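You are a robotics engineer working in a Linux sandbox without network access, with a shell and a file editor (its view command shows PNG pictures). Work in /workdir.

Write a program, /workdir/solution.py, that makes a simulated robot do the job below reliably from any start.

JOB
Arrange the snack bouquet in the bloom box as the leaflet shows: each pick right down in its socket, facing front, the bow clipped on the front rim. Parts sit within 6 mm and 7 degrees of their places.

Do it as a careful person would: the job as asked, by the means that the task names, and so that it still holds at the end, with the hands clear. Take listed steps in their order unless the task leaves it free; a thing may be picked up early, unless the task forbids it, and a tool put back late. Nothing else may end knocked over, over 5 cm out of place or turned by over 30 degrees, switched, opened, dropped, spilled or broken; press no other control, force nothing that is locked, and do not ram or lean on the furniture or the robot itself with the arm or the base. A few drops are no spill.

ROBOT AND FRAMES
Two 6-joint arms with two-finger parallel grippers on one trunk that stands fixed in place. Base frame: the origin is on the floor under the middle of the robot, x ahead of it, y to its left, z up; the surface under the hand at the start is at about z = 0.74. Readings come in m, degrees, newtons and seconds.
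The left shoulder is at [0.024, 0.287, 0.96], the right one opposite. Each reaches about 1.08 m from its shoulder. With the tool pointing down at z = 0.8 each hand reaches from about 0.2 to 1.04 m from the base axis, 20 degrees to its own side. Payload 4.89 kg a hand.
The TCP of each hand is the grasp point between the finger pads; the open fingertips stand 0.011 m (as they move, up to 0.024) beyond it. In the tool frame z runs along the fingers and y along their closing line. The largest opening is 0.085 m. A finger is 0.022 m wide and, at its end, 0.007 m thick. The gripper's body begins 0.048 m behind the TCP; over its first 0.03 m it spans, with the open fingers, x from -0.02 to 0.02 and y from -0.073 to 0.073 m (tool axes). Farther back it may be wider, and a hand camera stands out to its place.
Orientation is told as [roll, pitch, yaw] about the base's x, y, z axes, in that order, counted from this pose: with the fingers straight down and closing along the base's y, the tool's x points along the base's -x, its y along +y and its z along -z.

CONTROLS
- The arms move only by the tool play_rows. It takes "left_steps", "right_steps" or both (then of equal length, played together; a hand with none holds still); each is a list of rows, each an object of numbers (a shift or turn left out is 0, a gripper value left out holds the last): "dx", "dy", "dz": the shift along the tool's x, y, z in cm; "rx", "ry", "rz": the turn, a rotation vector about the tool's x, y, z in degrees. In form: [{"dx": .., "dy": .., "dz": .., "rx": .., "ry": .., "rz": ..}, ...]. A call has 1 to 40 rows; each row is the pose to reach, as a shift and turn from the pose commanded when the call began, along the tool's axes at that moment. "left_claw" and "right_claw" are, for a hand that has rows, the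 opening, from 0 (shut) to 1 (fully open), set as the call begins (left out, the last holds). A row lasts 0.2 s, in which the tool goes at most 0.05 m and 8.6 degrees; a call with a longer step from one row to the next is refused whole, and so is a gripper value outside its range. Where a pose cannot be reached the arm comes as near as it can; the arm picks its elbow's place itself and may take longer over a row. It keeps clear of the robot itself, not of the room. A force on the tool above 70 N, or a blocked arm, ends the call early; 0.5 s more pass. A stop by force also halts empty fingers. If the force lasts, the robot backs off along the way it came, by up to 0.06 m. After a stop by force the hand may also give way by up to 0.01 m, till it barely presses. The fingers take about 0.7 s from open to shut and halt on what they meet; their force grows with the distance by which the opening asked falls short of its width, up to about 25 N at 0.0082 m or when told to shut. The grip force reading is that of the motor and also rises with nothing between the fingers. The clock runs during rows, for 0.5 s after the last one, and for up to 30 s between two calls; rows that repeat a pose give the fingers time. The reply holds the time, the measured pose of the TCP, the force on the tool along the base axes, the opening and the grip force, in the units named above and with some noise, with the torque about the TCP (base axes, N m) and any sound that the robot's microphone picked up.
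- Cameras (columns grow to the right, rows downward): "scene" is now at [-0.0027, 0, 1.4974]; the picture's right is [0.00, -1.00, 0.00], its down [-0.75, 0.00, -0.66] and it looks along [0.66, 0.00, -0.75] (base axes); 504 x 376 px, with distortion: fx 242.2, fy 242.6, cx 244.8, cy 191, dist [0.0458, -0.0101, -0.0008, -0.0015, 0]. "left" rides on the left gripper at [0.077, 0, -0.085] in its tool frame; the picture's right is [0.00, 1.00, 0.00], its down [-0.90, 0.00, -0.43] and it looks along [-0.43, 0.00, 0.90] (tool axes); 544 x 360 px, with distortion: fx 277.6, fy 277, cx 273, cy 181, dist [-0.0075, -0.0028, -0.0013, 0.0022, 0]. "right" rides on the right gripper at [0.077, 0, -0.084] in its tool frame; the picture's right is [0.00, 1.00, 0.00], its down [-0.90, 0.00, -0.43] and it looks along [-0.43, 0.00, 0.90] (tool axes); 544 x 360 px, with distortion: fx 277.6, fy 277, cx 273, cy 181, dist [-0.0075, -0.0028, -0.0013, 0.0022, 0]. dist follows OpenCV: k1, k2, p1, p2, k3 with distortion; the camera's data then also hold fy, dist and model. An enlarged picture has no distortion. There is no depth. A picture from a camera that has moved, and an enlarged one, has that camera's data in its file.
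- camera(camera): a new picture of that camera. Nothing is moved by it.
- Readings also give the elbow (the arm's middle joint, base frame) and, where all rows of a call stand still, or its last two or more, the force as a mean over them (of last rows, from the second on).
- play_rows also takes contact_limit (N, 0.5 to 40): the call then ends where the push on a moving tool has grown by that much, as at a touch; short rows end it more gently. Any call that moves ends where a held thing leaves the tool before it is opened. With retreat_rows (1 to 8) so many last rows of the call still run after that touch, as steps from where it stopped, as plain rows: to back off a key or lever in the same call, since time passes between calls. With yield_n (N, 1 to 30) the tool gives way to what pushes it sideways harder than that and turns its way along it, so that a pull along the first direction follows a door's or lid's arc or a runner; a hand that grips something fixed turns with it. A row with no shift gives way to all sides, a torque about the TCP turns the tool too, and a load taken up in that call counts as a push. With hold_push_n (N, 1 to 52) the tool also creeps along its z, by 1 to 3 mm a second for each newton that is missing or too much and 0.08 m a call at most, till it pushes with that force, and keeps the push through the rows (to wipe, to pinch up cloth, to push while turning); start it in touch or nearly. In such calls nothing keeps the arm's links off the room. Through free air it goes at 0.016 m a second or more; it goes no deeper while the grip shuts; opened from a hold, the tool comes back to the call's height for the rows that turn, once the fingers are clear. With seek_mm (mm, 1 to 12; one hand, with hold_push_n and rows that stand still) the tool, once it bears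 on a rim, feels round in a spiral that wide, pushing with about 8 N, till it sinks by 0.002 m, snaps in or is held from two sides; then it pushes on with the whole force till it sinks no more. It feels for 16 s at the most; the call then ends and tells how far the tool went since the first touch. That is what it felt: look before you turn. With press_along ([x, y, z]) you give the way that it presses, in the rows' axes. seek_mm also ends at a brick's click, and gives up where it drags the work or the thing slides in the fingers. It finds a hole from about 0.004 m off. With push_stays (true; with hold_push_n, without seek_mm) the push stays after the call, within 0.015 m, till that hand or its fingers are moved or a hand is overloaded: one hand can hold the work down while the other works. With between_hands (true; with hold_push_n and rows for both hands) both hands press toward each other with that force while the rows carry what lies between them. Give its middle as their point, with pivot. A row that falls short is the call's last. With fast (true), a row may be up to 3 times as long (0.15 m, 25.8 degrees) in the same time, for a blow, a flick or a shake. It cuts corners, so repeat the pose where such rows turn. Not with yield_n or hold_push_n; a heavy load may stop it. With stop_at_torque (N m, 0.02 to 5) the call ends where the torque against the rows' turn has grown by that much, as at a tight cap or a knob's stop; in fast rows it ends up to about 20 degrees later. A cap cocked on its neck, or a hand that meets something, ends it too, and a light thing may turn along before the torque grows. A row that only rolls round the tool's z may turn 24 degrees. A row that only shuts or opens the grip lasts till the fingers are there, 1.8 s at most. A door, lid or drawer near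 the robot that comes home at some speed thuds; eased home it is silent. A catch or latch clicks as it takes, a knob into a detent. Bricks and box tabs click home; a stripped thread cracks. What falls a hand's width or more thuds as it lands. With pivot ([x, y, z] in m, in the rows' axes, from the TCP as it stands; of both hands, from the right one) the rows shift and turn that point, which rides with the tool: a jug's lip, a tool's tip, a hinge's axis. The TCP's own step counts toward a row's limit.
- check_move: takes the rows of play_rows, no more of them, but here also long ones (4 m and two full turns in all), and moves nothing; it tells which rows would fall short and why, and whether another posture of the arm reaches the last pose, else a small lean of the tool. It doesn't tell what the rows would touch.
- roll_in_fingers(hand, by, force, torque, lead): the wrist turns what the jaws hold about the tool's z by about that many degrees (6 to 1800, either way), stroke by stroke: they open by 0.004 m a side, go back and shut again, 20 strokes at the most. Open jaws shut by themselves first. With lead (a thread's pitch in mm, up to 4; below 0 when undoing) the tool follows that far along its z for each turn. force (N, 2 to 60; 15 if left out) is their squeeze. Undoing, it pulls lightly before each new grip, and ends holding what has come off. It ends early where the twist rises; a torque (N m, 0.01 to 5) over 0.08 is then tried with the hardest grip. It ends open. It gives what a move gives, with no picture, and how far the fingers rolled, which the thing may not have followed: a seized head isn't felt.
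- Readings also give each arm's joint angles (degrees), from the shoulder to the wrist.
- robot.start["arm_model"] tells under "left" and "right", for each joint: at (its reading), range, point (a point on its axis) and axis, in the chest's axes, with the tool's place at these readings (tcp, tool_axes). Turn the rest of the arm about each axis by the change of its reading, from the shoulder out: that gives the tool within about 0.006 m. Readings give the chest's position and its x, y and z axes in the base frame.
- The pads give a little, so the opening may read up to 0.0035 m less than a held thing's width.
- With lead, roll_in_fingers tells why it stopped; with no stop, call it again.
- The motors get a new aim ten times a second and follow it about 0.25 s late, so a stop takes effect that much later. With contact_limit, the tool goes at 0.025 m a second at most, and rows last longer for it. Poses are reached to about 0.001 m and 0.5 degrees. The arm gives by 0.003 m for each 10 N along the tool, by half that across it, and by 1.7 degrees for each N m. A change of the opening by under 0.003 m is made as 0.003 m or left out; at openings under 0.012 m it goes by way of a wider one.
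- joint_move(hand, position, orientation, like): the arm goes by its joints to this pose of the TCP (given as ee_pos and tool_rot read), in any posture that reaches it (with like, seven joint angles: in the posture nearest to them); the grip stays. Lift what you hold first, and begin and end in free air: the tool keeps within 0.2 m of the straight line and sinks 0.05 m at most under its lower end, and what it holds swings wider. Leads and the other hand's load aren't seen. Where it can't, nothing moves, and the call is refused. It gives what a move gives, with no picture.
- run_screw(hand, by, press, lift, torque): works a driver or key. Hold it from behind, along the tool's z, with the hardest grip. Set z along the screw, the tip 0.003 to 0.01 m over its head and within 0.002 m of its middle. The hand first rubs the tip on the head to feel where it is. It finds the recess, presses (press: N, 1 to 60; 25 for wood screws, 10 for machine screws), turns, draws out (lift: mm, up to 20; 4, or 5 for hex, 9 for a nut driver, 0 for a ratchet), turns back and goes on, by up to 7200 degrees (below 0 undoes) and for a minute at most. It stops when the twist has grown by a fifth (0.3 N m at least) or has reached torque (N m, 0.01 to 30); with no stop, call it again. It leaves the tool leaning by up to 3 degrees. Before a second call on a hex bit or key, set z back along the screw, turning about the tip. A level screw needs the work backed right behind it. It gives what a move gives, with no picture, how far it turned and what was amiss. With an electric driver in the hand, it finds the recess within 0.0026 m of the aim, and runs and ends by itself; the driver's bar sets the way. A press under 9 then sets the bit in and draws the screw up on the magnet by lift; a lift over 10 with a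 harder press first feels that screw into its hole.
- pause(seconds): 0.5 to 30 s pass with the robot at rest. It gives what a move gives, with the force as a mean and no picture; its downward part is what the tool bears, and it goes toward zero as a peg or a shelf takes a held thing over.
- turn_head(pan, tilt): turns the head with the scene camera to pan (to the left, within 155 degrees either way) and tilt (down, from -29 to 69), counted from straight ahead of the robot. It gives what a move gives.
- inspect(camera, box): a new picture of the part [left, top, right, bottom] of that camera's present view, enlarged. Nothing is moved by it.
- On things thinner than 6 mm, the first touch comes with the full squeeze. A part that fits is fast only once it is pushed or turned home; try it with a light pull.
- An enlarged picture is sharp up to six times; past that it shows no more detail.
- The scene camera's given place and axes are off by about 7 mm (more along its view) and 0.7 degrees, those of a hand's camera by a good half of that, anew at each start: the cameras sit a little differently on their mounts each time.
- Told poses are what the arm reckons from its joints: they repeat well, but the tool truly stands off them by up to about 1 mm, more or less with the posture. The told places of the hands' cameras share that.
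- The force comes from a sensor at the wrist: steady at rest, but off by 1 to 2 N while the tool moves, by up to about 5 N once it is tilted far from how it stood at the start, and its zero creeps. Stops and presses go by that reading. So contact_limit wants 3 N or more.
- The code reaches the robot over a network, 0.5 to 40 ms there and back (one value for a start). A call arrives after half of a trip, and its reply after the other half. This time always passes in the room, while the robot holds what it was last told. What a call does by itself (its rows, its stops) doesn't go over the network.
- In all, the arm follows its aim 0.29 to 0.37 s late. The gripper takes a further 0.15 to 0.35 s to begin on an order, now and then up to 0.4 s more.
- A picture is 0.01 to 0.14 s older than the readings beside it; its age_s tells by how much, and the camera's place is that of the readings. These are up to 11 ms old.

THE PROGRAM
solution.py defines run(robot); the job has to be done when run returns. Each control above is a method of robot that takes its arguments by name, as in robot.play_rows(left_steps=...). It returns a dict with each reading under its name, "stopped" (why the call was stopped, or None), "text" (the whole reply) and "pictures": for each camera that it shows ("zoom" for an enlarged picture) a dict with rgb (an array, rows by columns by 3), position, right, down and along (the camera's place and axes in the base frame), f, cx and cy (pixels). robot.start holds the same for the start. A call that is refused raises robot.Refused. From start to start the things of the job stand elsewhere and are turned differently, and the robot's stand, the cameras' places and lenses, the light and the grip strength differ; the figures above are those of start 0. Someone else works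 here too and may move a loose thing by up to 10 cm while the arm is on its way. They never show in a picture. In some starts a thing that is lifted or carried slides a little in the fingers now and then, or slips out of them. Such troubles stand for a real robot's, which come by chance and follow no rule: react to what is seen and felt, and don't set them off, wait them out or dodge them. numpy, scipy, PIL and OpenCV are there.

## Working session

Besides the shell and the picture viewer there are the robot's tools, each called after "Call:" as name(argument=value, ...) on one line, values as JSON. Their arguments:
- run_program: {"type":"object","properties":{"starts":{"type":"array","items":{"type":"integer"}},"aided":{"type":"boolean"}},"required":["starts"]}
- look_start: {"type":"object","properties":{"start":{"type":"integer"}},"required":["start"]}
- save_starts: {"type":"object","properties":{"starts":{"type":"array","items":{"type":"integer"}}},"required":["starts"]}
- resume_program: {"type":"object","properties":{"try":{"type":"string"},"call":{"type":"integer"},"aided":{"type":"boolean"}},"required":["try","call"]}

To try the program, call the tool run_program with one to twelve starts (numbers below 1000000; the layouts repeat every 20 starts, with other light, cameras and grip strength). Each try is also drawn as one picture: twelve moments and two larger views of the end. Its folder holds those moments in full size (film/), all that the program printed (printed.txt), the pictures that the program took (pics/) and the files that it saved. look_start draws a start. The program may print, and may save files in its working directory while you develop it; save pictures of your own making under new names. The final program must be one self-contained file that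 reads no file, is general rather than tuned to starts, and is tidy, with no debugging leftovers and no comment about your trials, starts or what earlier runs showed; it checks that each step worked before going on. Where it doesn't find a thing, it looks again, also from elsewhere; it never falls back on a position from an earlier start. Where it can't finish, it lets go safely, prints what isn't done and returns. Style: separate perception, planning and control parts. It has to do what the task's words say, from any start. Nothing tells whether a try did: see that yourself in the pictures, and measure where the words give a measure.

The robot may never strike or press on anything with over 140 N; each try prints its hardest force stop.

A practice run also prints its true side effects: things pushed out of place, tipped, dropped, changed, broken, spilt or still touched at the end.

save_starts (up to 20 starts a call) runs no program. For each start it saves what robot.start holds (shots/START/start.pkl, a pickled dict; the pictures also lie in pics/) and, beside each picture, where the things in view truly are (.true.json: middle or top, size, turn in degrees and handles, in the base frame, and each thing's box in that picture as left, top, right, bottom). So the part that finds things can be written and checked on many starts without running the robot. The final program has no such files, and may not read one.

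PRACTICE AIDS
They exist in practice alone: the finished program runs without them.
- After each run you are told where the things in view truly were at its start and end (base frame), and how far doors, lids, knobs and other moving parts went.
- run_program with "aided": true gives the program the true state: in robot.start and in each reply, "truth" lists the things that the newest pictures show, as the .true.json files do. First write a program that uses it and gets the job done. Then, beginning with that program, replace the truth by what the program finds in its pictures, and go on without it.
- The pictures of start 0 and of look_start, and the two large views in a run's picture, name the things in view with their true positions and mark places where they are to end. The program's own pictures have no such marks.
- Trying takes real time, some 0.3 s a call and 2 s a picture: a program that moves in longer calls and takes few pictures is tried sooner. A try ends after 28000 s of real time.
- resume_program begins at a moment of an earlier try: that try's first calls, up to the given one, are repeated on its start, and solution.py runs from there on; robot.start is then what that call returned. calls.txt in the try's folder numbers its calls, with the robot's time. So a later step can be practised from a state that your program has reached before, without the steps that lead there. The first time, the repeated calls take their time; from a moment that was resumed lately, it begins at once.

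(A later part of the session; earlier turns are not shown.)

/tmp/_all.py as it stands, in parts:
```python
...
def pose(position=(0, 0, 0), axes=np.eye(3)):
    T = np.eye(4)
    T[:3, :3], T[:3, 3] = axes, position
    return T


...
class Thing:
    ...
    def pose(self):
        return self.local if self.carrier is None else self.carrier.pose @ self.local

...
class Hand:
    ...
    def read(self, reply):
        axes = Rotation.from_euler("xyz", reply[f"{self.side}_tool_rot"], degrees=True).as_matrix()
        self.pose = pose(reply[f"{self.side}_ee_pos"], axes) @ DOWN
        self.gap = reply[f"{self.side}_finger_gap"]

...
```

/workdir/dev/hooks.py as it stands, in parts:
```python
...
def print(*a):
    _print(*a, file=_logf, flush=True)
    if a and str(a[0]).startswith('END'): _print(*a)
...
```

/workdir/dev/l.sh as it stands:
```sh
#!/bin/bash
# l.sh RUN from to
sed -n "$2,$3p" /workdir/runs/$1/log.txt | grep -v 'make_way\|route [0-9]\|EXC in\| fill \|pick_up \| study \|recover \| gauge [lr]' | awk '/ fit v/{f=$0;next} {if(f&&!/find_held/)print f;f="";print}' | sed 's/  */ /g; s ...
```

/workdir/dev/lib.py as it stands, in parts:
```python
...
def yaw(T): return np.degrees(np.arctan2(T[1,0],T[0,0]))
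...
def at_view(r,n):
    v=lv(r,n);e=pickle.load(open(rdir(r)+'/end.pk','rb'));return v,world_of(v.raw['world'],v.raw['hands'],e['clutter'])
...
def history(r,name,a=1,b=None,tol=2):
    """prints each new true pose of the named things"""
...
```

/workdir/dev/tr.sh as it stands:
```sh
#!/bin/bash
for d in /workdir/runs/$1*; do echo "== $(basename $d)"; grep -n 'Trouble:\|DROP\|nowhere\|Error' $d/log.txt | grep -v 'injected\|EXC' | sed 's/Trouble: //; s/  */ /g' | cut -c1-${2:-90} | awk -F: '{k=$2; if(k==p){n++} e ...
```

```bash
cd /workdir && cat dev/hooks.py dev/inject.py dev/main_over.py dev/main_try.py; cat dev/lib.py
```

```text
# ---------------- development hooks (not part of the final program) ----------------
import pickle, time, traceback, zlib
np.set_printoptions(precision=2, suppress=True, linewidth=170)
LOG = {'n': 0, 'truth': None, 'depth': 0, 't': 0, 'views': [], 'moves': []}
def _yaw(T): return np.degrees(np.arctan2(T[1, 0], T[0, 0]))
_logf = open('log.txt', 'w'); _print = print
def print(*a):
    _print(*a, file=_logf, flush=True)
    if a and str(a[0]).startswith('END'): _print(*a)
def _p(*a): print('%5.0f c%d' % (LOG['t'], LOG.get('calls', 0)), ' ' * LOG['depth'], *a)
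class Spy:
    def __init__(s, r): s.r = r; s.start = r.start; LOG['truth'] = r.start.get('truth'); s.calls = 0
    def __getattr__(s, name):
        f = getattr(s.r, name)
        if name == 'Refused': return f
        def g(**k):
            o = f(**k); s.calls += 1; LOG['calls'] = s.calls; LOG['t'] = o.get('time', LOG['t']); LOG['last'] = o
            if o.get('truth'): LOG['truth'] = o['truth']
            if o.get('stopped') and 'as much as was' not in o['stopped']: _p('STOP', o['stopped'][:250])
            for key in o:
                if 'sound' in key or 'heard' in key: _p('SOUND', o[key])
            return o
        return g
_view_init = View.__init__
def _vi(s, picture, camera, known, slack=0.4 * MM):
    _view_init(s, picture, camera, known, slack); LOG['n'] += 1; s.id = LOG['n']
    d = {k: v for k, v in picture.items() if k != 'rgb'}; d['png'] = cv2.imencode('.png', picture['rgb'])[1].tobytes()
    pickle.dump(dict(pic=d, cam=camera.name, mount=camera.mount, casts=list(camera.casts), known=(known.poses.astype('f4'), known.halves.astype('f4'), known.colours), slack=slack, truth=LOG['truth'], t=LOG['t'],
                     hands={h.side: (h.pose, h.gap) for h in JOB.hands}, world=_world()), open('v%03d.pk' % s.id, 'wb'))
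View.__init__ = _vi
def _name(c): return None if c is None else c.side if isinstance(c, Hand) else c.model.name
def _world():
    W = JOB.world
    return dict(things=[(t.model.name, t.local, _name(t.carrier), t.home, t.pinched) for t in [W.box] + W.racks + W.parts if t], bare=W.bare, missing=[(k.name, p) for k, p in W.missing])
def _short(x):
    if isinstance(x, (Thing,)): return x.model.name
    if isinstance(x, Model): return x.name
    if isinstance(x, Hand): return x.side
    if isinstance(x, list) and x and isinstance(x[0], View): return 'v%d-%d' % (x[0].id, x[-1].id)
    if isinstance(x, Fit): return 'Fit(%s %.1f sh %.2f n %d%s)' % (x.pose[:3, 3] * 1000, _yaw(x.pose), x.share, x.visible, ' mount %s' % (untwist(x.mount) * 1000) if abs(untwist(x.mount)).max() > 0 else '')
    if isinstance(x, np.ndarray) and x.shape == (4, 4): return '<%s %.0f>' % ((x[:3, 3] * 1000).round(0), _yaw(x))
    if isinstance(x, (float, np.floating)): return '%.3f' % x
    if isinstance(x, bool): return str(x)
    if isinstance(x, tuple): return '(' + ' '.join(filter(None, map(_short, x))) + ')'
    return ''
def _wrap(f, nest):
    def g(*a, **k):
        head = f.__name__ + ' ' + ' '.join(filter(None, (_short(x) for x in a if not isinstance(x, (np.ndarray, float, tuple)))))
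        if nest: _p(head); LOG['depth'] += 1
        t = time.process_time()
        try: r = f(*a, **k)
        except Exception as e:
            _p('EXC in', f.__name__, type(e).__name__, str(e)[:150])
            if not isinstance(e, Trouble) and not hasattr(e, 'seen'): e.seen = 1; traceback.print_exc(file=_logf)
            raise
        finally: LOG['depth'] -= nest
        if not nest: _p(head, '->', _short(r), '[%.0fs]' % (time.process_time() - t) if time.process_time() - t > 3 else '')
        return r
    g.__name__ = f.__name__
    return g
for _n in 'fit find_stand find_on_post find_on_rim find_bow find_loose find_standing find_held plan_rescue plan_drag plan_press presence'.split(): globals()[_n] = _wrap(globals()[_n], 0)
for _n in [n for n, f in vars(Job).items() if callable(f) and n not in ('__init__', 'move', 'rest', 'open_to', 'arms', 'nearest_hand', 'look_round', 'overview', 'locate', 'map_clutter', 'watch', 'grasp', 'search_for', 'spot', 'count', 'held', 'empty_seats', 'fetch', 'arrange', 'survey', 'attempt', 'hover', 'let_go', 'work_on', 'withdraw', 'push_in', 'clip_on', 'persist', 'complete', 'go_after', 'regain', 'make_way_for')]: setattr(Job, _n, _wrap(getattr(Job, _n), 1))
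_job_init = Job.__init__
def _ji(s, robot):
    global JOB
    JOB = s; _job_init(s, robot)
Job.__init__ = _ji
_route = Mover.route
def _r(s, a, b, slope, *more):
    t = time.process_time(); r = _route(s, a, b, slope, *more); t = time.process_time() - t
    if r is None or t > 2 or len(r) > 4: _p('route', None if r is None else len(r), slope, '%.1fs' % t, s.room(np.nan_to_num(s.arm.joints(np.array([a, b]))), .03) * 1000)
    return r
Mover.route = _r
def _dump():
    c = JOB.world.clutter; pickle.dump(dict(world=_world(), clutter=(c.poses, c.halves), mounts={h.side: h.eye.mount for h in JOB.hands}), open('end.pk', 'wb'))
_feel = Hand.feel
def _f(s, tool, step, force=TOUCH):
    r = _feel(s, tool, step, force)
    if r: _p('touch, left', untwist(inv(s.pose) @ tool)[:3] * 1000, 'F', LOG['last'][s.side + '_contact_force'], 'gap', s.gap)
    return r
Hand.feel = _f
_fingers = Hand.fingers
def _fi(s, gap):
    _fingers(s, gap)
    if gap == 0: _p('closed', s.side, s.gap * 1000, LOG['last'][s.side + '_finger_force'], LOG['last'][s.side + '_contact_force'])
Hand.fingers = _fi
_gauge = Job.gauge
def _g(s, hand, part):
    before = part.local; _gauge(s, hand, part); d = untwist(inv(before) @ part.local)
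    _p('gauge moved', d[:3] * 1000, np.degrees(d[3:]), 'gap', hand.gap * 1000)
Job.gauge = _g
_force = Hand.force
def _fo(s):
    r = _force(s); _p('force', r); return r
Hand.force = _fo
_survey = Job.survey
def _s(s): _survey(s); _dump()
Job.survey = _s
_run = run
# practice only: let held parts fall at random moments, to exercise the recovery
INJ = dict(p=0.0, left=None, rng=None, kinds=None, n=0)
_grasp = Job.grasp
def _gr(s, hand, part, grip, width, pinched=False):
    _grasp(s, hand, part, grip, width, pinched); r = INJ['rng']; INJ['left'] = None
    fresh = not pinched and not getattr(s, 'passing', 0)
    if r.random() < (INJ['kinds'] or {}).get(part.model.name, INJ['p']) * (1 if fresh else 0.2) and INJ['n'] > 0:
        INJ['left'] = r.choice([r.uniform(0.01, 0.25), r.uniform(0.1, 0.8)])
Job.grasp = _gr
_swing = Hand.swing
def _sw(s, q, pace):
    if INJ['left'] is not None and JOB.world.load(s):
        a = s.arm.joints(s.pose); d = np.linalg.norm(np.diff(s.arm.tool(np.linspace(a, q, 20))[:, :3, 3], axis=0), axis=1).sum()
        if d > INJ['left']:
            _swing(s, a + (q - a) * INJ['left'] / d, pace); INJ['left'] = None; INJ['n'] -= 1; part = JOB.world.load(s)[0]
            INJ['kinds'] = {k: v for k, v in (INJ['kinds'] or {}).items() if k != part.model.name}
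            _p('DROP', part.model.name, _short(part.pose)); s.fingers(s.gap + 0.012); raise Trouble('injected drop')
        INJ['left'] -= d
    _swing(s, q, pace)
Hand.swing = _sw
def seed(robot): INJ['rng'] = np.random.default_rng(zlib.crc32(robot.start['pictures']['scene']['rgb'].tobytes()))
# practice only: let held parts fall near or over the box, to exercise the recovery
INJ = dict(p=0.16, left=None, rng=None, n=2)
_gauge2 = Job.gauge
def _g2(s, hand, part):
    _gauge2(s, hand, part); r = INJ['rng']; INJ['left'] = None
    if not part.pinched and INJ['n'] > 0 and r.random() < INJ['p']: INJ['left'] = r.uniform(0.12, 0.25 + 1.6 * max(part.model.hold[2], 0))
Job.gauge = _g2
_grasp = Job.grasp
def _gr(s, *a, **k): INJ['left'] = None; _grasp(s, *a, **k)
Job.grasp = _gr
_swing = Hand.swing
def _sw(s, q, pace):
    if INJ['left'] is not None and JOB.world.load(s):
        a = s.arm.joints(s.pose); d = np.linalg.norm(np.diff(s.arm.tool(np.linspace(a, q, 20))[:, :3, 3], axis=0), axis=1).sum()
        if d > INJ['left']:
            _swing(s, a + (q - a) * INJ['left'] / d, pace); INJ['left'] = None; INJ['n'] -= 1; part = JOB.world.load(s)[0]
            _p('DROP', part.model.name, _short(part.pose)); s.fingers(s.gap + 0.012); raise Trouble('injected drop')
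        INJ['left'] -= d
    _swing(s, q, pace)
Hand.swing = _sw
_attempt = Job.attempt
def _at(s, *a):
    if LOG['t'] > 3400: raise RuntimeError('time cap')
    return _attempt(s, *a)
Job.attempt = _at
def run(robot):
    t0 = time.process_time(); INJ['rng'] = np.random.default_rng(zlib.crc32(robot.start['pictures']['scene']['rgb'].tobytes()))
    try: _run(Spy(robot))
    except Exception: traceback.print_exc(file=_logf); _print('CRASH')
    _dump()
    print('END', [k.name for st in LEAFLET for k, _ in JOB.empty_seats(st)], 'cpu %.0f' % (time.process_time() - t0))
def run(robot):
    t0 = time.process_time()
    try: _run(Spy(robot))
    except Exception: traceback.print_exc(file=_logf); _print('CRASH')
    _dump()
    print('END', [k.name for st in LEAFLET for k, _ in JOB.empty_seats(st)], 'cpu %.0f' % (time.process_time() - t0))
import glob,pickle,time,sys
_src=''.join(open(f).read() for f in sorted(glob.glob('/workdir/src/*.py')))
open('/tmp/_all.py','w').write(_src)
exec(compile(_src,'/tmp/_all.py','exec'))
np.set_printoptions(precision=2,suppress=True,linewidth=170)
def rpy(p,r): return pose(p,Rotation.from_euler('xyz',r,degrees=True).as_matrix())@DOWN
def ld(f,cam=None,known=None):
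    p=pickle.load(open(f,'rb'));k=Solids() if known is None else known
    if 'ee' in p:k=k+gripper(p['gap']).grown(.001).at(rpy(p['ee'],p['rot']))
    v=View(p,cam or Camera(),k);v.raw=p;return v
def draw(v,solids,T=np.eye(4),im=None,sc=2,col=(255,255,0),step=1.5*MM):
    if im is None:im=cv2.resize(np.clip(v.image*180,0,255).astype(np.uint8)[:,:,::-1],None,fx=sc,fy=sc,interpolation=cv2.INTER_CUBIC)
    s=solids.at(T);s=Solids(s.poses,s.halves,np.where(s.colours=='','x',s.colours))
    P,_,_=outline(s,edge_points(s,step),Solids(),v.pose[:3,3]);P=P[apply(inv(v.pose),P)[:,2]>.01]
    for u in (v.project(P)+.5)*sc-.5:cv2.circle(im,(int(round(u[0])),int(round(u[1]))),0 if sc<2 else 1,col,-1)
    return im
def mont(ims,cols,out='/workdir/v.png',sc=1,rot=True):
    ims=[i[::-1,::-1] if rot else i for i in ims]
    h=max(i.shape[0] for i in ims);w=max(i.shape[1] for i in ims)
    ims=[cv2.copyMakeBorder(np.ascontiguousarray(i),0,h-i.shape[0],0,w-i.shape[1],0) for i in ims]
    while len(ims)%cols: ims.append(np.zeros_like(ims[0]))
    m=np.vstack([np.hstack(ims[i:i+cols]) for i in range(0,len(ims),cols)])
    if sc!=1:m=cv2.resize(m,None,fx=sc,fy=sc,interpolation=cv2.INTER_CUBIC if sc>1 else cv2.INTER_AREA)
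    cv2.imwrite(out,m)
def yaw(T): return np.degrees(np.arctan2(T[1,0],T[0,0]))
def tbox(truth):
    t=[t for t in truth if t['name']=='bloom box'][0];return shift(*t['centre'][:2],TABLE)@turn('z',t['yaw'])
def track(truth,i):
    if i==0:t=[t for t in truth if t['name']=='greeting pick'][0];return shift(*t['centre'][:2],TABLE)@turn('z',t['yaw'])@shift(-.048,-.03)
    w=[t for t in truth if t['name']=='wafer pick'];return shift(*np.mean([t['centre'][:2] for t in w],0),TABLE)@turn('z',w[0]['yaw'])@shift(0,.039)
_CAMS={}
def lv(run,n,cam=None):
    """view n of a run folder"""
    d=pickle.load(open(f'{rdir(run)}/v{n:03d}.pk','rb'));p=dict(d['pic']);p['rgb']=cv2.imdecode(np.frombuffer(p['png'],np.uint8),1)
    c=cam or Camera()
    if cam is None: c.mount=d['mount']
    c.casts=list(d['casts'][:-1]);v=View(p,c,Solids(*d['known']),d['slack']);v.raw=d;v.id=n;return v
def rdir(run): return run if '/' in str(run) else sorted(glob.glob(f'/workdir/runs/{run}*'))[0]
def groups(views,pattern,T,blur): return [(n,w,round(float(likeness(views,[(n,w,p)],T[None],blur)[0]),2)) for n,w,p in pattern]
KINDS={k.name:k for k in (PINK_DAISY,WHITE_DAISY,OWL,GREETING,COCONUT,WAFER,MONEY,BOW,BOX,RACKS[0][0],RACKS[1][0])}
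class H:
    def __init__(s,side,p=None,gap=.085):
        s.side=side;s.arm=Arm(side);s.gap=gap;s.trail=[];s.home=shift(.4,.62*s.arm.sign,1.12)@DOWN;s.pose=s.home if p is None else p
    solids=Hand.solids
def world_of(w,hands=None,clutter=None):
    W=World([H(k,*(hands[k] if hands else ())) for k in ('left','right')]);by={h.side:h for h in W.hands};by[None]=None
    for n,T,c,*fl in w['things']:
        t=Thing(KINDS[n],T,by[c]);t.home,t.pinched=fl or (c=='bloom box',c in('left','right') and n!='bow' and abs(T[1,0])>.7)
        if t.home: t.local=min((s for st in LEAFLET for k,s in st),key=lambda s:apart(s,T)[0])
        if n=='bloom box':W.box=by[n]=t
        elif 'rack' in n:W.racks.append(t);by[n]=t
        else:W.parts.append(t)
    W.bare=w['bare'];W.missing=[(KINDS[n],p) for n,p in w['missing']]
    W.clutter=Solids() if clutter is None else Solids(*clutter,['']*len(clutter[1]))
    return W
def endw(run):
    e=pickle.load(open(rdir(run)+'/end.pk','rb'));return world_of(e['world'],None,e['clutter'])
def resid(v,solids,T,im=None,sc=2,reach=3,step=3*MM):
    """draws matched edge points: green <1px, yellow else, red none; returns im, list"""
    if im is None:im=cv2.resize(np.clip(v.image*180,0,255).astype(np.uint8)[:,:,::-1],None,fx=sc,fy=sc,interpolation=cv2.INTER_CUBIC)
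    cam=inv(T)@v.pose;P,A,C=outline(solids,edge_points(solids,step),v.known.at(inv(T)),cam[:3,3]);L=apply(inv(cam),P);u=v.pixels(L)
    k=((u>6)&(u<np.array(v.hue.shape[::-1])-7)).all(1);P,A,C,L,u=P[k],A[k],C[k],L[k],u[k]
    if not len(P): return im,(P,C,np.zeros(0))
    n,o=match_edges(v,L,A@cam[:3,:3],C,reach)
    for p,oo in zip((u+.5)*sc-.5,o):cv2.circle(im,(int(round(p[0])),int(round(p[1]))),1,(0,0,255) if np.isnan(oo) else (0,255,0) if abs(oo)<1 else (0,255,255) if oo>0 else (255,100,0),-1)
    return im,(P,C,o*L[:,2]/v.f*1000)
def crop(im,v,P,sc=2,m=10):
    u=v.project(P)*sc;a=np.clip(u.min(0)-m,0,None).astype(int);b=(u.max(0)+m).astype(int);return im[a[1]:b[1],a[0]:b[0]]
import re
def at_line(run,line,after=False):
    """world at the last view before a log line (or the first after it)"""
    L=open(rdir(run)+'/log.txt').read().split('\n');t=int(re.match(r' *(\d+)',[l for l in L[:line] if re.match(r' *\d+ c',l)][-1])[1])
    fs=sorted(glob.glob(rdir(run)+'/v*.pk'));lo,hi=0,len(fs)-1
    while lo<hi:
        m=(lo+hi+1)//2
        if pickle.load(open(fs[m],'rb'))['t']<=t+.5: lo=m
        else: hi=m-1
    d=pickle.load(open(fs[lo+after],'rb'));e=pickle.load(open(rdir(run)+'/end.pk','rb'));W=world_of(d['world'],d['hands'],e['clutter']);W.truth=d['truth'];W.n=lo+after+1
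    return W
def blockers(W,hand,tool,gap,*without,load=Solids(),lim=.003):
    q=hand.arm.joints(tool[None])
    if not hand.arm.allows(q)[0]: return 'reach %s'%q[0].round()
    items=[(t.model.name+('@'+(t.carrier.model.name[:5] if isinstance(t.carrier,Thing) else 'hand') if t.carrier else ''),t.solids()) for t in [W.box]+W.racks+W.parts if t not in without and t.carrier not in without]+[('clutter',W.clutter),('table',TABLETOP),('trunk',TRUNK)]
    r=[(n,Mover(hand.arm,gripper(gap)+load,s).room(q,.02)[0]) for n,s in items if len(s)]
    return ' '.join('%s:%.0f'%(n,x*1000) for n,x in r if x<lim)
def tru(v,name):
    return [(np.array(t['centre'])*1000).round().tolist()+[t['yaw'],t.get('tilt')] for t in v.raw['truth'] or [] if name in t['name']]
def nviews(r): return len(glob.glob(rdir(r)+'/v*.pk'))
def at_view(r,n):
    v=lv(r,n);e=pickle.load(open(rdir(r)+'/end.pk','rb'));return v,world_of(v.raw['world'],v.raw['hands'],e['clutter'])
def im(r,n): return np.clip(lv(r,n).image*180,0,255).astype(np.uint8)[:,:,::-1]
def history(r,name,a=1,b=None,tol=2):
    """prints each new true pose of the named things"""
    seen=[]
    for n in range(a,(b or nviews(r))+1):
        d=pickle.load(open(f'{rdir(r)}/v{n:03d}.pk','rb'))
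        for t in d['truth'] or []:
            x=np.array([*np.array(t['centre'])*1000,t['yaw'],t.get('tilt') or 0]) if name in t['name'] else None
            if x is not None and not any(abs(x-y).max()<=tol for y in seen): seen.append(x);print('v%d t%d %s'%(n,d['t'],t['name'][:8]),x.round().astype(int).tolist())
```

```bash
cd /workdir && cat > /tmp/a.py <<'E'
exec(open('/workdir/dev/lib.py').read())
r='029_start79'
history(r,'bloom box'); history(r,'rack')
for n in (185,188,191):
    v,W=at_view(r,n); print(n,v.raw['t'],'box',W.box.pose[:3,3]*1000,yaw(W.box.pose),[ (np.round(k.pose[:2,3]*1000),round(yaw(k.pose))) for k in W.racks],'bare',W.bare[:6,:2].tolist())
E
python3 /tmp/a.py; grep -n ' 19[789][0-9] c' runs/029_start79/log.txt | cut -c1-150 | head -20; awk '$0 ~ /19(7[4-9]|8[0-9]|9[0-2])\./' runs/029_start79/calls.txt | cut -c1-200 | head -20
```

```text
v1 t9 bloom bo [561, 147, 774, 150, 0]
v131 t1356 bloom bo [537, 31, 774, -173, 0]
v154 t1602 bloom bo [532, 2, 775, -158, 1]
v157 t1663 bloom bo [542, -1, 774, -154, 0]
v166 t1727 bloom bo [500, 59, 774, 168, 0]
v167 t1749 bloom bo [506, 57, 774, 167, 0]
v170 t1810 bloom bo [506, 63, 774, 164, 0]
v186 t1968 bloom bo [448, -55, 788, 126, 15]
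v187 t1972 bloom bo [469, -36, 797, 129, 29]
v189 t2010 bloom bo [541, -24, 774, 83, 0]
v190 t2014 bloom bo [532, 72, 774, 101, 0]
v192 t2043 bloom bo [540, 4, 774, 97, 0]
v193 t2069 bloom bo [552, 22, 774, 117, 0]
v203 t2157 bloom bo [570, 44, 774, 117, 0]
v207 t2253 bloom bo [568, 42, 774, 111, 0]
v208 t2264 bloom bo [565, 40, 778, 111, 5]
v214 t2331 bloom bo [572, 47, 774, 110, 0]
185 1961.2 box [560.68 147.87 740.  ] 150.14339035150465 [(array([ 519., -124.]), -95), (array([611., 368.]), -92)] bare [[0.4049999999999999, 0.07], [0.4049999999999999, 0.03500000000000003], [0.36999999999999994, 0.10499999999999998], [0.36999999999999994, 0.03500000000000003], [0.4049999999999999, 0.10499999999999998], [0.36999999999999994, 0.07]]
188 1972.4 box [560.68 147.87 740.  ] 150.14339035150465 [(array([ 519., -124.]), -95), (array([611., 368.]), -92)] bare [[0.4049999999999999, 0.07], [0.4049999999999999, 0.03500000000000003], [0.36999999999999994, 0.10499999999999998], [0.36999999999999994, 0.03500000000000003], [0.4049999999999999, 0.10499999999999998], [0.36999999999999994, 0.07]]
191 2014.1 box [560.68 147.87 740.  ] 150.14339035150465 [(array([ 519., -124.]), -95), (array([611., 368.]), -92)] bare [[0.4049999999999999, 0.07], [0.4049999999999999, 0.03500000000000003], [0.36999999999999994, 0.10499999999999998], [0.36999999999999994, 0.03500000000000003], [0.4049999999999999, 0.10499999999999998], [0.36999999999999994, 0.07]]
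559: 1972 c754     fit v186-188 -> Fit([420.45  24.08 817.4 ] -149.3 sh 0.29 n 204) 
560: 1972 c754     fit v186-188 -> Fit([401.9   35.22 804.33] -150.3 sh 0.26 n 176) 
561: 1972 c754     fit v186-188 -> Fit([401.56  35.47 791.46] -150.3 sh 0.23 n 212) 
562: 1972 c754     fit v186-188 -> Fit([420.85  23.3  817.87] -149.7 sh 0.31 n 202) 
563: 1972 c754     fit v186-188 -> Fit([420.62  24.42 815.43] -149.8 sh 0.31 n 201) 
564: 1972 c754     fit v186-188 -> Fit([420.21  24.4  820.22] -149.7 sh 0.29 n 199) 
565: 1972 c754     fit v186-188 -> Fit([423.3   22.48 809.29] -149.6 sh 0.28 n 212) 
566: 1972 c754     fit v186-188 -> Fit([419.58  24.69 821.52] -149.9 sh 0.28 n 200) 
567: 1972 c754     find_held v186-188 coconut ->  
568: 1972 c754     EXC in gauge NoWay the coconut is not to be seen in the hand
569: 1972 c754    EXC in set_in NoWay the coconut is not to be seen in the hand
570: 1972 c754   EXC in fill NoWay the coconut is not to be seen in the hand
572: 1974 c755  closed left 11.1 34.7 [-1.4, 0.1, -0.6]
573: 1974 c755  lay_down left coconut
574: 1974 c755   make_way_for left
575: 1990 c758   STOP stopped in row 15 (left hand): the force on the tool passed its limit at 152 N (the readings are from after the stop); the comma
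576: 1990 c758   EXC in lay_down Trouble stopped in row 15 (left hand): the force on the tool passed its limit at 152 N (the readings are from after t
578: 1991 c759  closed left 11.1 34.6 [-4.3, -2.0, -1.5]
579: 1991 c759  lay_down left coconut
580: 1991 c759   make_way_for left
755 1974.3 s play_rows
756 1980.0 s play_rows
757 1986.3 s play_rows
758 1989.7 s play_rows
759 1991.1 s play_rows
```

```bash
cd /workdir && dev/l.sh 029_start79 375 470 130
```

```text
 1320 fit v127-129 -> Fit([400.33 194.06 906.9 ] -121.4 sh 1.00 n 136) 
 1320 plan_rescue coconut -> (left <[-8. -9. 7.] 47> 0.008 0.022) 
 1320 pinch coconut left
 1330 presence v130-130 coconut -> 0.935 
 1338 closed left 7.6 34.7 [-0.6, -0.5, 0.1]
 1342 hand_over left coconut
 1367 find_held v131-133 coconut -> <[347. 136. 836.] -116> 
 1367 gauge moved [-0.16 -0.42 -0.99] [ 5.6 -10.75 41.64] gap 2.7
 1380 touch, left [ 0.72 -0.24 44.83] F [2.4, -1.6, 5.9] gap 0.0316
Trouble: the fingers met something on their way to the coconut.
 1386 closed left 2.7 29.0 [2.7, 2.0, -0.1]
 1386 hand_over left coconut
 1405 find_held v134-136 coconut -> <[311. 203. 919.] -149> 
 1405 gauge moved [ 2.15 -0.7 2.63] [-0.27 -0.93 0.82] gap 2.7
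 1423 closed right 11.1 35.3 [1.6, 1.3, 3.1]
 1433 set_in right coconut
 1450 find_held v137-139 coconut -> <[404. 71. 839.] -61> 
 1450 gauge moved [-0.82 -0.01 -1.51] [-0.74 0.6 -0.95] gap 10.8
 1466 fit v140-140 -> Fit([562.95 146.59 740. ] 150.4 sh 0.02 n 231) 
Trouble: the bloom box is not where it was.
 1468 closed right 10.8 35.4 [0.0, -0.4, -0.9]
 1468 find_again bloom box
 1468 park left
 1468 park right
 1470 DROP coconut <[ 418. 36. 1014.] 150>
 1471 SOUND thud, thud, thud, thud
 1471 set_in right coconut
 1489 find_held v141-143 coconut -> 
Trouble: the coconut is not to be seen in the hand.
 1492 closed right 0.0 28.3 [0.5, -0.5, -0.2]
 1492 lose coconut
 1492 hunt coconut
 1518 find_loose v144-146 coconut -> (<[368. 199. 753.] -84> 0.569) 
 1538 find_loose v147-149 coconut -> (<[369. 199. 754.] -85> 0.607) 
 1538 fit v147-149 -> Fit([369.97 199.54 751.29] -85.1 sh 0.92 n 261) 
 1557 find_loose v150-152 coconut -> (<[369. 199. 754.] -85> 0.607) 
 1557 fit v150-152 -> Fit([370.03 199.47 751.46] -85.0 sh 0.92 n 261) 
 1557 plan_rescue coconut -> (right <[-0. 9. 77.] -92> 0.038 0.052) 
 1557 pinch coconut right
 1579 presence v153-153 coconut -> 1.000 
 1587 closed right 37.5 34.3 [-0.5, 0.9, 8.1]
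 1591 hand_over right coconut
 1616 find_held v154-156 coconut -> <[406. -51. 849.] -179> 
 1616 gauge moved [-0.72 1.98 -0.38] [ 0.55 -0.12 2.17] gap 37.5
 1636 closed left 11.6 34.7 [2.1, 5.5, -0.5]
```

```bash
cd /workdir && for d in runs/02[0-9]*; do awk -v d=$(basename $d) '/plan_rescue/{pr=$0; sub(/.*plan_rescue/,"",pr)} /hand_over/{h=1} /set_in/{h=0} /gauge moved/{if(h){g=$0; sub(/.*gauge moved/,"",g); print d, pr, g; h=0}}' $d/log.txt; done | sed 's/  */ /g' | awk '{print}' | grep -v 'pink\|white' | cut -c1-150 | tail -60; echo; for d in runs/02[0-9]*; do awk -v d=$(basename $d) '/plan_rescue/{pr=$0; sub(/.*plan_rescue/,"",pr)} /hand_over/{h=1} /set_in/{h=0} /gauge moved/{if(h){g=$0; sub(/.*gauge moved/,"",g); print d, pr, g; h=0}}' $d/log.txt; done | sed 's/  */ /g' | grep 'pink\|white' | sed 's/.*\] \[//' | awk '{printf "%s | ", $0}' | cut -c1-2500
```

```text
025_start12 coconut -> (right <[ 3. 11. 77.] -115> 0.038 0.052) [ 1.64 1.65 -0.66] [-0.1 -0.2 -6.7] gap 37.8
025_start17 owl -> (right <[ 5. 19. 32.] -179> 0.008 0.022) [ 0.13 1.29 10.33] [ -0.72 0.33 -12.36] gap 8.0
025_start17 owl -> (right <[ -9. -21. 31.] 67> 0.008 0.015) [0.27 1.68 0.84] [ -0.17 0.86 -24.83] gap 8.0
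025_start18 wafer -> (left <[ 4. 6. 88.] -122> 0.064 0.078) [ 3.84 -1.74 0.37] [ -0.43 -1.12 -16.85] gap 64.0
025_start18 money -> (left <[10. 17. 44.] -152> 0.008 0.022) [ 0.9 2.16 -0.29] [-0.86 0.16 59.51] gap 2.7
025_start19 coconut -> (left <[ -8. -17. 32.] 73> 0.008 0.022) [ 0.62 0.74 -0.22] [ -0.57 0.48 -26.54] gap 8.0
025_start2 owl -> (right <[ 4. 18. 39.] -103> 0.008 0.015) [ 0.24 -1.32 2.34] [ 0.81 -0.14 -11.85] gap 8.0
025_start2 coconut -> (left <[-13. 15. 14.] -124> 0.008 0.022) [-5.19 0.04 -1.49] [ -3.28 2.23 -55.8 ] gap 8.0
025_start2 money -> (left <[ 2. 19. 56.] -105> 0.008 0.022) [1.29 0.25 0.21] [ 3.17 -0.17 -6.79] gap 8.0
025_start2 money -> (left <[-4. 19. 32.] -80> 0.008 0.022) [ 1.02 -0.66 -0.35] [0.1 0.25 8.22] gap 8.4
025_start6 coconut -> (left <[-0. 11. 77.] -79> 0.038 0.052) [-0.73 0.87 1.55] [-0.85 0.26 -0.82] gap 37.6
026_start28 coconut -> (right <[ 1. -14. 37.] 92> 0.008 0.022) [-0.67 2.18 -0.29] [1.16 0.1 1.88] gap 8.0
026_start40 wafer -> (left <[ -5. -17. 88.] 66> 0.064 0.078) [-0.8 -6.46 -1.37] [ -1.36 0.27 -19.9 ] gap 62.8
026_start40 wafer -> (left <[-1. 14. 13.] -88> 0.008 0.022) [0.05 0.68 1.67] [ 0.13 -0.1 1.63] gap 8.0
026_start40 coconut -> (left <[-3. 13. 97.] 97> 0.038 0.052) [-0.41 -2.32 0.47] [-1.14 0.29 2.94] gap 37.5
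026_start40 coconut -> (left <[ 7. 8. 77.] -111> 0.038 0.052) [ 3.99 -0.45 1.57] [-3.65 -1.97 64.07] gap 37.3
026_start40 coconut -> (left <[ 7. 8. 77.] -111> 0.038 0.052) [ 0.37 1.19 -1.2 ] [ 2.86 1.08 -80.89] gap 37.3
026_start40 money -> (left <[-1. 15. 26.] -127> 0.008 0.022) [-0.31 -0.77 -0.26] [ 0.34 -0.08 3.17] gap 8.0
026_start40 money -> (left <[-3. 15. 68.] -126> 0.008 0.022) [ 0.7 -0.48 -1.38] [0.07 0.35 6.25] gap 8.5
026_start43 coconut -> (left <[-9. 17. 38.] -67> 0.008 0.022) [-2.38 -1.48 1.56] [-1.06 -0.43 17.55] gap 8.3
026_start43 coconut -> (left <[-5. 12. 77.] -117> 0.038 0.052) [-0.16 0.92 2.4 ] [ 0.5 -0.93 8.05] gap 37.400000000000006
026_start43 money -> (right <[ -3. -15. 62.] 101> 0.008 0.022) [-0.22 0.76 -0.37] [ 1.38 0.73 -11.09] gap 8.3
026_start47 owl -> (left <[ 0. 17. 32.] -145> 0.008 0.022) [-0.88 0.58 0.61] [-0.16 0.32 -0.46] gap 8.0
026_start49 coconut -> (left <[ 2. -23. 77.] 70> 0.038 0.052) [-2.05 0.69 0.15] [-0.17 1.08 6.57] gap 38.1
026_start51 owl -> (right <[ 0. 17. 26.] -66> 0.008 0.022) [-0.85 -0.23 -0.45] [-0.42 0.49 -0.08] gap 8.0
026_start51 owl -> (right <[ 2. 17. 26.] -66> 0.008 0.022) [-0.13 -1.49 1.6 ] [ 0.45 0.01 -6.3 ] gap 8.0
026_start54 coconut -> (left <[ -1. -19. 32.] 88> 0.008 0.022) [ 0.24 0.62 -0.07] [ 0.06 -0.53 -1.34] gap 8.200000000000001
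026_start54 coconut -> (right <[ 1. -23. 85.] 93> 0.038 0.052) [0.83 0.06 0.2 ] [ 0.2 -0.4 3.6] gap 37.699999999999996
026_start56 coconut -> (right <[-3. 8. 71.] -78> 0.038 0.052) [-2.94 1.77 1.89] [1.72 1.88 4.5 ] gap 37.6
026_start56 money -> (left <[ 0. 17. 32.] -120> 0.008 0.022) [0.77 2.05 1.27] [ 3.99 -0.46 -1.42] gap 7.9
028_start60 coconut -> (left <[ 3. 15. 32.] -82> 0.008 0.022) [ 0.63 1.98 -0.37] [-0.16 0.05 -6.17] gap 8.0
028_start63 owl -> (left <[ -2. -16. 33.] -99> 0.008 0.022) [ 0.24 2.25 -0.48] [ 0.57 0.1 -8.57] gap 7.9
028_start63 coconut -> (left <[-5. 12. 77.] -54> 0.038 0.052) [-0.07 1.48 0.93] [ 0.79 -1.02 8.08] gap 37.6
028_start68 coconut -> (left <[ 4. -23. 77.] 40> 0.038 0.052) [-3.44 0.29 1.66] [ 0.16 0.38 12.01] gap 38.0
028_start69 coconut -> (right <[ 2. -23. 77.] 124> 0.038 0.052) [-1.92 0.25 -0.58] [-0.14 0.34 4.29] gap 37.5
028_start71 wafer -> (left <[ 2. 4. 88.] -122> 0.064 0.078) [1.91 0.85 0.12] [ 1.32 -0.71 -9.22] gap 64.10000000000001
029_start72 owl -> (right <[ 0. 17. 32.] -150> 0.008 0.022) [0.85 0.75 0.24] [ 0.18 -0.32 -0.03] gap 7.9
029_start72 coconut -> (right <[ 0. 9. 77.] -98> 0.038 0.052) [0.25 0.03 1.03] [ 0.17 -0.04 1.04] gap 37.6
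029_start72 money -> (right <[ -0. -21. 32.] 112> 0.008 0.022) [-1.16 -1.07 0.32] [-0.3 0.4 0.45] gap 7.9
029_start73 owl -> (left <[ 7. 11. 1.] -105> 0.008 0.022) [ 3.13 -0.46 2.48] [ 1.82 -0.21 -7.39] gap 8.5
029_start73 money -> (left <[ 1. 14. 21.] -96> 0.008 0.022) [-0.44 0.12 1.83] [-0.03 0.11 -3.13] gap 8.0
029_start74 coconut -> (left <[ -1. -19. 32.] 87> 0.008 0.022) [-0.84 0.18 0.35] [-0.17 -0.03 -2.42] gap 8.0
029_start74 coconut -> (left <[ 0. 9. 77.] -96> 0.038 0.052) [0.94 0.06 0.51] [ 0.03 -0.48 -0.62] gap 37.6
029_start75 money -> (right <[-1. 15. 50.] -87> 0.008 0.022) [ 0.29 0.94 -1.21] [-0.03 0.3 1.61] gap 8.0
029_start76 greeting -> (left <[-1. 19. 56.] -99> 0.008 0.022) [ 0.05 0.24 -0. ] [-0.27 0.41 1.94] gap 8.1
029_start76 owl -> (left <[-16. -16. 39.] -133> 0.008 0.015) [-1.19 1.14 -0.79] [ -0.04 -0.4 -40. ] gap 8.5
029_start76 coconut -> (left <[-2. 8. 71.] 97> 0.038 0.052) [-3.03 0.98 1.26] [-0.02 2.86 1.74] gap 37.400000000000006
029_start77 money -> (right <[-6. 16. 32.] -118> 0.008 0.022) [-0.54 -0.23 0.26] [ 0.06 -0.12 19.16] gap 8.0
029_start78 owl -> (right <[-6. 11. 1.] -72> 0.008 0.022) [-0.33 -0.39 2.9 ] [-0.19 0.03 10.96] gap 8.4
029_start78 wafer -> (left <[ 1. 4. 88.] -108> 0.064 0.078) [ 1.98 -0.81 0.13] [ 0.45 -1.07 -3.38] gap 64.0
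029_start78 money -> (left <[ 7. 13. 32.] 163> 0.008 0.022) [-1.3 -2.4 -0.57] [-3.53 5.58 61.37] gap 2.9
029_start78 money -> (left <[ 1. 15. 20.] -146> 0.008 0.022) [ 0.25 -1.02 -0.11] [-0.12 -0.42 -3.16] gap 7.9
029_start79 coconut -> (left <[-8. -9. 7.] 47> 0.008 0.022) [-0.16 -0.42 -0.99] [ 5.6 -10.75 41.64] gap 2.7
029_start79 coconut -> (left <[-8. -9. 7.] 47> 0.008 0.022) [ 2.15 -0.7 2.63] [-0.27 -0.93 0.82] gap 2.7
029_start79 coconut -> (right <[-0. 9. 77.] -92> 0.038 0.052) [-0.72 1.98 -0.38] [ 0.55 -0.12 2.17] gap 37.5
029_start79 coconut -> (right <[ -0. -23. 77.] 132> 0.038 0.052) [-0.45 -5.93 0.25] [-3.59 0.22 0.24] gap 37.5
029_start79 coconut -> (right <[ 0. -23. 77.] 105> 0.038 0.052) [0.11 0.22 0.42] [0.58 0.11 1.97] gap 37.5
029_start79 coconut -> (right <[ 0. 15. 26.] -86> 0.008 0.022) [-0.59 0.9 0.14] [ 0.48 -0.11 -0.82] gap 7.6
029_start79 coconut -> (left <[-5. 9. 77.] -73> 0.038 0.052) [-3.43 -1.78 1.47] [-0.43 1.22 17.88] gap 38.1
029_start79 coconut -> (right <[ -0. -23. 77.] 117> 0.038 0.052) [-0.68 -0.07 0.22] [ 0.26 0.72 -0.37] gap 37.5

-1.62 -1.83 2.95] gap 4.0 | 0.36 0.41 0.16] gap 4.0 |  4.59 0.01 -1.07] gap 4.0 |  6.82 -0.63 0.06] gap 4.0 |  2.34 -2.96 -1.53] gap 3.6 |  6.76 -1.92 -0.36] gap 3.6 | -0.22 0.73 3.08] gap 3.6 |  1.34 0.3 -4.06] gap 3.6 |  1.42 0.37 -3.94] gap 4.1000000000000005 | 0.44 0.04 1.34] gap 4.1000000000000005 | -13.67 -0.91 -1.23] gap 4.1000000000000005 |  4.87 -0.3 5.06] gap 4.1000000000000005 | -1.76 1.36 -0.51] gap 3.8 | -6.16 3.05 23.29] gap 4.0 | -4.79 1.35 -7.42] gap 4.0 |  -0.88 -3.24 -14.46] gap 4.0 |  -0.15 0.08 -17.31] gap 3.5 |  4.28 -1.84 5.36] gap 3.8 |  -0.22 1.68 -15.48] gap 3.8 | -4.64 -5.74 61.34] gap 3.8 | -1.6 1.16 -5.19] gap 3.5 |  2.07 1.19 -21.27] gap 3.5 | -0.61 2.97 33.43] gap 4.0 | -7.25 0.15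 50.87] gap 4.6 |  7. 4.83 -79.01] gap 4.6 | -5.22 2.62 27.84] gap 4.6 |  1.71 -0.21 10.63] gap 4.6 |  0.03 -0.67 2.29] gap 4.6 | -1.53 1.87 -0.48] gap 4.6 | -1.64 0.18 -0.82] gap 4.6 | -2.08 -2.1 0.1 ] gap 4.6 |  1.13 4.07 -2.93] gap 4.6 | -2.12 -4. 1.08] gap 4.6 |  0.38 4.64 -3.11] gap 4.6 | -13.18 0.5 17.15] gap 4.2 |  0.11 0.28 11.76] gap 3.6 |  -0.56 2.58 -18.05] gap 3.6 |  -1.21 4.56 -14.86] gap 3.6 |  6.77 12.12 -60.55] gap 2.3 | -0.1 0.77 29.65] gap 3.2 | -0.62 0.33 13.04] gap 4.1000000000000005 |  0.56 0.81 16.94] gap 4.0 |  -3.07 0.07 -12.34] gap 4.0 |  7.17 11.14 -55.47] gap 2.4 | -1.19 -1.64 2.05] gap 4.1000000000000005 | -0.29 0.66 -0.16] gap 4.1000000000000005 | -1.56 0.95 0.6 ] gap 3.7 | -2.96 -0.49 0.63] gap 4.1000000000000005 | -2.29 2.35 -2.27] gap 4.1000000000000005 | -4.02 -0.02 2.11] gap 4.1000000000000005 |  1.42 -0.26 3.09] gap 4.1000000000000005 | -1.58 0.47 -1.63] gap 4.1000000000000005 |  0.08 -0.26 -13.91] gap 4.1000000000000005 |  0.27 0.31 -8.51] gap 4.1000000000000005 | -0.66 0.57 -0.55] gap 3.7 | -1.61 -1.14 -0.06] gap 3.5 | -9.79 1.61 -2.34] gap 3.6 | -0.75 -0.17 -1.05] gap 3.6 | -1.28 -0.15 8.92] gap 3.6 | -2.71 -2.09 15.67] gap 3.6 |  4.26 -0.42 -35.67] gap 3.6 | -5.01 -0.81 -3.93] gap 3.6 | -3.46 2.8 0.7 ] gap 3.7 | -1.28 -1.19 2.68] gap 3.7 | -1.36 0.98 -3.07] gap 4.0 | -0.96 2.1 -1.84] gap 4.0 | -0.1 0.82 6.18] gap 3.7 | -4.29 -1.7 -4.04] gap 4.0 | -3.18 0.03 -0.55] gap 4.0 | -3.99 0.24 1.09] gap 3.6 | -3.85 2.42 11.31] gap 3.6 | -1.35 -0.87 8.67] gap 4.0 | -4.04 1.12 7.76] gap 3.5 | -1.68 0.46 -0.09] gap 3.5 | -5.52 0.53 3.44] gap 3.9 |  -1.47 1.49 -11.95] gap 3.7 | -4.09 3.24 -0.68] gap 3.7 | -3.07 0.43 0.69] gap 3.6 | -0.45 -1.55 3.66] gap 3.6 | -2.44 0.32 -6.81] gap 3.6 | -1.22 4.65 -8.23] gap 3.6 | -0.64 1.4 -awk: fatal: cannot open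 file `runs/021_start5/log.txt' for reading: No such file or directory
awk: fatal: cannot open file `runs/021_start5/log.txt' for reading: No such file or directory
```

```bash
cd /workdir && dev/tr.sh 029_start78 110; cat src/20_models.py | sed -n 1,140p
```

```text
== 029_start78
149: 518 c230 DROP owl <[589. -21. 873.] -89>
211: 778 c321 DROP owl <[573. -11. 874.] -88>
287:no way to pick up the owl where it lies. x6
372:stopped in row 6 (left hand): the held thing left the tool; the commanded pose is now the measured one.
429:stopped in row 13 (left hand): the held thing left the tool; the commanded pose is now the measured one.
472:the wafer is nowhere to be seen
497:the coconut has slid in the fingers.
577:the wafer is nowhere to be seen x2
668:stopped in row 5 (left hand): the held thing left the tool; the commanded pose is now the measured one.
727:stopped in row 11 (left hand): the held thing left the tool; the commanded pose is now the measured one.
778:the money did not go into its seat.
862: if LOG['t'] > 3400: raise RuntimeError('time cap')
864:RuntimeError: time cap
876: if LOG['t'] > 3400: raise RuntimeError('time cap')
878:RuntimeError: time cap
893: if LOG['t'] > 3400: raise RuntimeError('time cap')
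895:RuntimeError: time cap
913: if LOG['t'] > 3400: raise RuntimeError('time cap')
915:RuntimeError: time cap


# ======================================================================================
# Models: the things of the job and the robot (their figures are in millimetres)
# ======================================================================================

TABLE = 0.74


def spots(x, y, z):
    return np.array(list(itertools.product(np.atleast_1d(x), np.atleast_1d(y), np.atleast_1d(z))), float) * MM


def ring(x, y, z):
    """Points round a level rectangle."""
    along = np.linspace(-0.8, 0.8, 5)
    return np.concatenate([spots(x * along, (-y, y), z), spots((-x, x), y * along, z)])


def circle(radius, y, z, count=8):
    """Points round the y axis, at the height z."""
    return apply(shift(z=z * MM) @ turn("y", np.arange(count) * 360 / count), spots(radius, y, 0))[:, 0]


def border(x, low, high):
    """Points round an upright card."""
    return np.vstack([spots((-x, x), -2, np.linspace(low, high, 7)[1:-1]), spots((-x / 2, x / 2), -2, (low, high))])


@dataclass(frozen=True, eq=False)
class Model:
    name: str
    solids: Solids
    pattern: list      # of (colour or colours from the front and the back, whether it is wanted there, points)


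@dataclass(frozen=True, eq=False)
class Part(Model):
    head: np.ndarray   # points in the head
    foot: np.ndarray   # points in what goes into the seat
    signs: list        # the entries of a pattern that tell whether the part stands in a seat
    hold: np.ndarray   # the point that comes between the pads
    thickness: float   # in the grip
    opening: float     # of the fingers on their way to it
    way_in: tuple      # poses in the seat's frame: well clear of it, just over it, and halfway in


@dataclass(frozen=True, eq=False)
class Pick(Part):
    """A pick's origin is its tip; z runs to its head and its front looks along -y."""
    colour: str        # of the stick
    bare: float        # length of the stick below the head


def make_pick(name, colour, body, front, marks, bare, stick, hold, thickness, opening):
    """A stick runs on behind the head; against yellow its edges can't be told, so there it is left out."""
    solids = block(3.5, 1.2, (0, 2), colour) + block(4, 1.5, (2, bare if front == "yellow" else stick), colour) + body
    shaft, both = np.linspace(4, bare - 4, 6), (colour, colour)
    spine = (front, colour), True, spots(0, 0, np.linspace(bare + 7, stick - 6, 8))
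    pattern = [(both, True, spots((-1.5, 1.5), 0, shaft)), (both, False, spots((-8, 8), 0, shaft)),
               (both, False, spots((-2, 2), 0, (-5, -8, -11))), spine] + marks
    signs = [(both, True, spots(0, 0, np.linspace(31, bare - 3, 6))), spine]
    return Pick(name, solids, pattern, marks[0][2], spots(0, 0, np.linspace(0, bare, 8)), signs,
                np.array([0, *hold]) * MM, thickness * MM, opening * MM, (shift(z=0.05), shift(z=0.037), shift(z=0.014)),
                colour, bare * MM)


def make_daisy(name, petals):
    marks = [((petals, petals), True, circle(13, -8, 70, 12)[np.arange(12) != 3]), (("edge", "edge"), True, circle(16, -9, 70)),
             (("pollen", "stem"), True, spots((-1, 1), -7, 70)), ((petals, "stem"), True, spots((-6, 6), -4, 70))]
    return make_pick(name, "stem", disc(21, (-14.5, -1.5), 70, ""), petals, marks, 49, 73, (-4, 73), 7, 30)


def make_card(name, body, front, inside, outline, *figures):
    return make_pick(name, "stick", body, front, [((front, "plain"), True, inside), (("edge", "edge"), True, outline)], *figures)


def make_packet(name, half, low, high, colours, *figures):
    marks = [(colours, True, spots(np.array([-0.75, 0.75]) * half, -6, np.linspace(low + 6, high - 6, 7))),
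             (("edge", "edge"), True, border(half - 1, low, high) - (0, 4 * MM, 0))]
    return make_pick(name, "stick", block(half, (-12.5, -1.5), (low, high)), colours[0], marks, low, *figures)


PINK_DAISY, WHITE_DAISY = make_daisy("pink daisy", "petal"), make_daisy("white daisy", "plain")
OWL = make_card("owl", block(17.5, (-2.5, -1.5), (50, 144)), "ink", spots((-5, 7), -2, (57, 64, 71, 79, 86, 98, 104, 110, 137)),
                border(14.5, 50, 142), 50, 113, (-2, 133), 1, 24)
GREETING = make_card("greeting", disc(29.5, (-2.5, -1.5), 103, ""), "blue", spots((-16, 16), -2, (90, 103, 116)),
                     circle(28.5, -2, 103, 14), 73, 115, (-0.5, 117), 4, 22)
MONEY = make_card("money", block(32.5, (-2.5, -1.5), (84, 236)), "note", spots((-20, 20), -2, (100, 140, 180, 220)),
                  border(32.5, 84, 236), 84, 198, (-2, 217), 1, 32)
COCONUT = make_packet("coconut", 19, 57, 162, ("wrapper", "wrapper"), 128, (-5.5, 137), 14, 28)
WAFER = make_packet("wafer", 32, 68, 185, ("yellow", "yellow"), 148, (-7, 172), 11, 28)


def make_bow():
    """The bow's origin lies in its clip's slot, where the rim ends up."""
    loops = [(shift(z=-17 * MM) @ turn("y", side * angle), length)
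             for angle, length in ((27, 18), (72, 28), (108, 26)) for side in (-1, 1)]
    solids = (block(9, (-3.5, -1.8), (-26, 0), "clip") + block(9, (1.8, 3.7), (-16, 0), "clip")
              + block(9, (-3.5, 3.7), (0, 2.2), "clip") + join(block(5, (-14, -5.3), (0, length)).at(T) for T, length in loops))
    ends, beyond = (np.vstack([apply(T, spots((-3, 3), -10, length + more)) for T, length in loops]) for more in (-2.5, 4))
    pattern = [("clip", True, ends), ("clip", True, spots((-8, 8), 2.7, (-15, 1.2))), ("clip", True, spots((-8, 8), -2.6, (-25, 1.2))),
               ("clip", False, beyond[4:]), ("clip", False, np.vstack([spots((-7, 7), 8, 6), spots((-20, 20), -9, 3), spots(0, -9, -31)])),
               (("edge", "clip"), True, circle(5, -15, -17)), (("yellow", "edge"), False, spots((-4, 4), 3.7, (-10, -5)))]
    head = spots((-20, -8, 0, 8, 20), -10, (-17, -11))
    return Part("bow", solids, pattern, head, spots((-8, 8), (-2, 3), (-16, -8, 0)), [("clip", True, head)],
                np.array([0, -5.5, -19]) * MM, 55 * MM, 72 * MM,
                (shift(0, -0.02, 0.021), shift(0, 0.0007, 0.02), shift(0, 0.0007, 0.004)))


BOW = make_bow()


def socket_at(x, row, lean):
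    return shift(x * MM, (26 * row - 39) * MM, 37.7 * MM) @ turn("y", np.sign(x) * lean)


# The leaflet's steps: which part goes where in the box, whose front looks along -y.
RIM = shift(0, -54.5 * MM, 68 * MM)
LEAFLET = [
    [(PINK_DAISY, socket_at(-58, 0, 20)), (WHITE_DAISY, socket_at(-20, 0, 6)),
     (WHITE_DAISY, socket_at(20, 0, 6)), (PINK_DAISY, socket_at(58, 0, 20))],
    [(OWL, socket_at(-45, 1, 16)), (GREETING, socket_at(0, 1, 0)), (OWL, socket_at(45, 1, 16))],
    [(WAFER, socket_at(-24, 2, 9)), (WAFER, socket_at(24, 2, 9)),
     (COCONUT, socket_at(-66, 2, 24)), (COCONUT, socket_at(66, 2, 24))],
    [(MONEY, socket_at(-46, 3, 18)), (MONEY, socket_at(0, 3, 0)), (MONEY, socket_at(46, 3, 18))],
    [(BOW, RIM)],
]
SOCKETS = [seat for step in LEAFLET[:-1] for _, seat in step]
BOX = Model(
    "bloom box",
    join(block(95, (53 * s, 56 * s), (36, 68), "box") + block((92 * s, 95 * s), 53, (36, 68), "box") for s in (-1, 1))
    + block(95, 56, (1, 35.9), "box") + block(95.3, 56.3, (0, 9)) + block(92, 53, (35, 36))
    + join(block(6.35, 3.7, (-4, 27.8), "socket").at(seat) for seat in SOCKETS),
    [("box", True, ring(93.5, 54.5, 60)), ("box", False, ring(70, 35, 66)), ("box", False, ring(112, 73, 0)),
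     ("holder", True, np.concatenate([apply(seat, spots(0, 0, (16, 24))) for seat in SOCKETS]))])


def make_rack(name, columns):
    """A rack, and what stands in it from front to back in its left and right column."""
```

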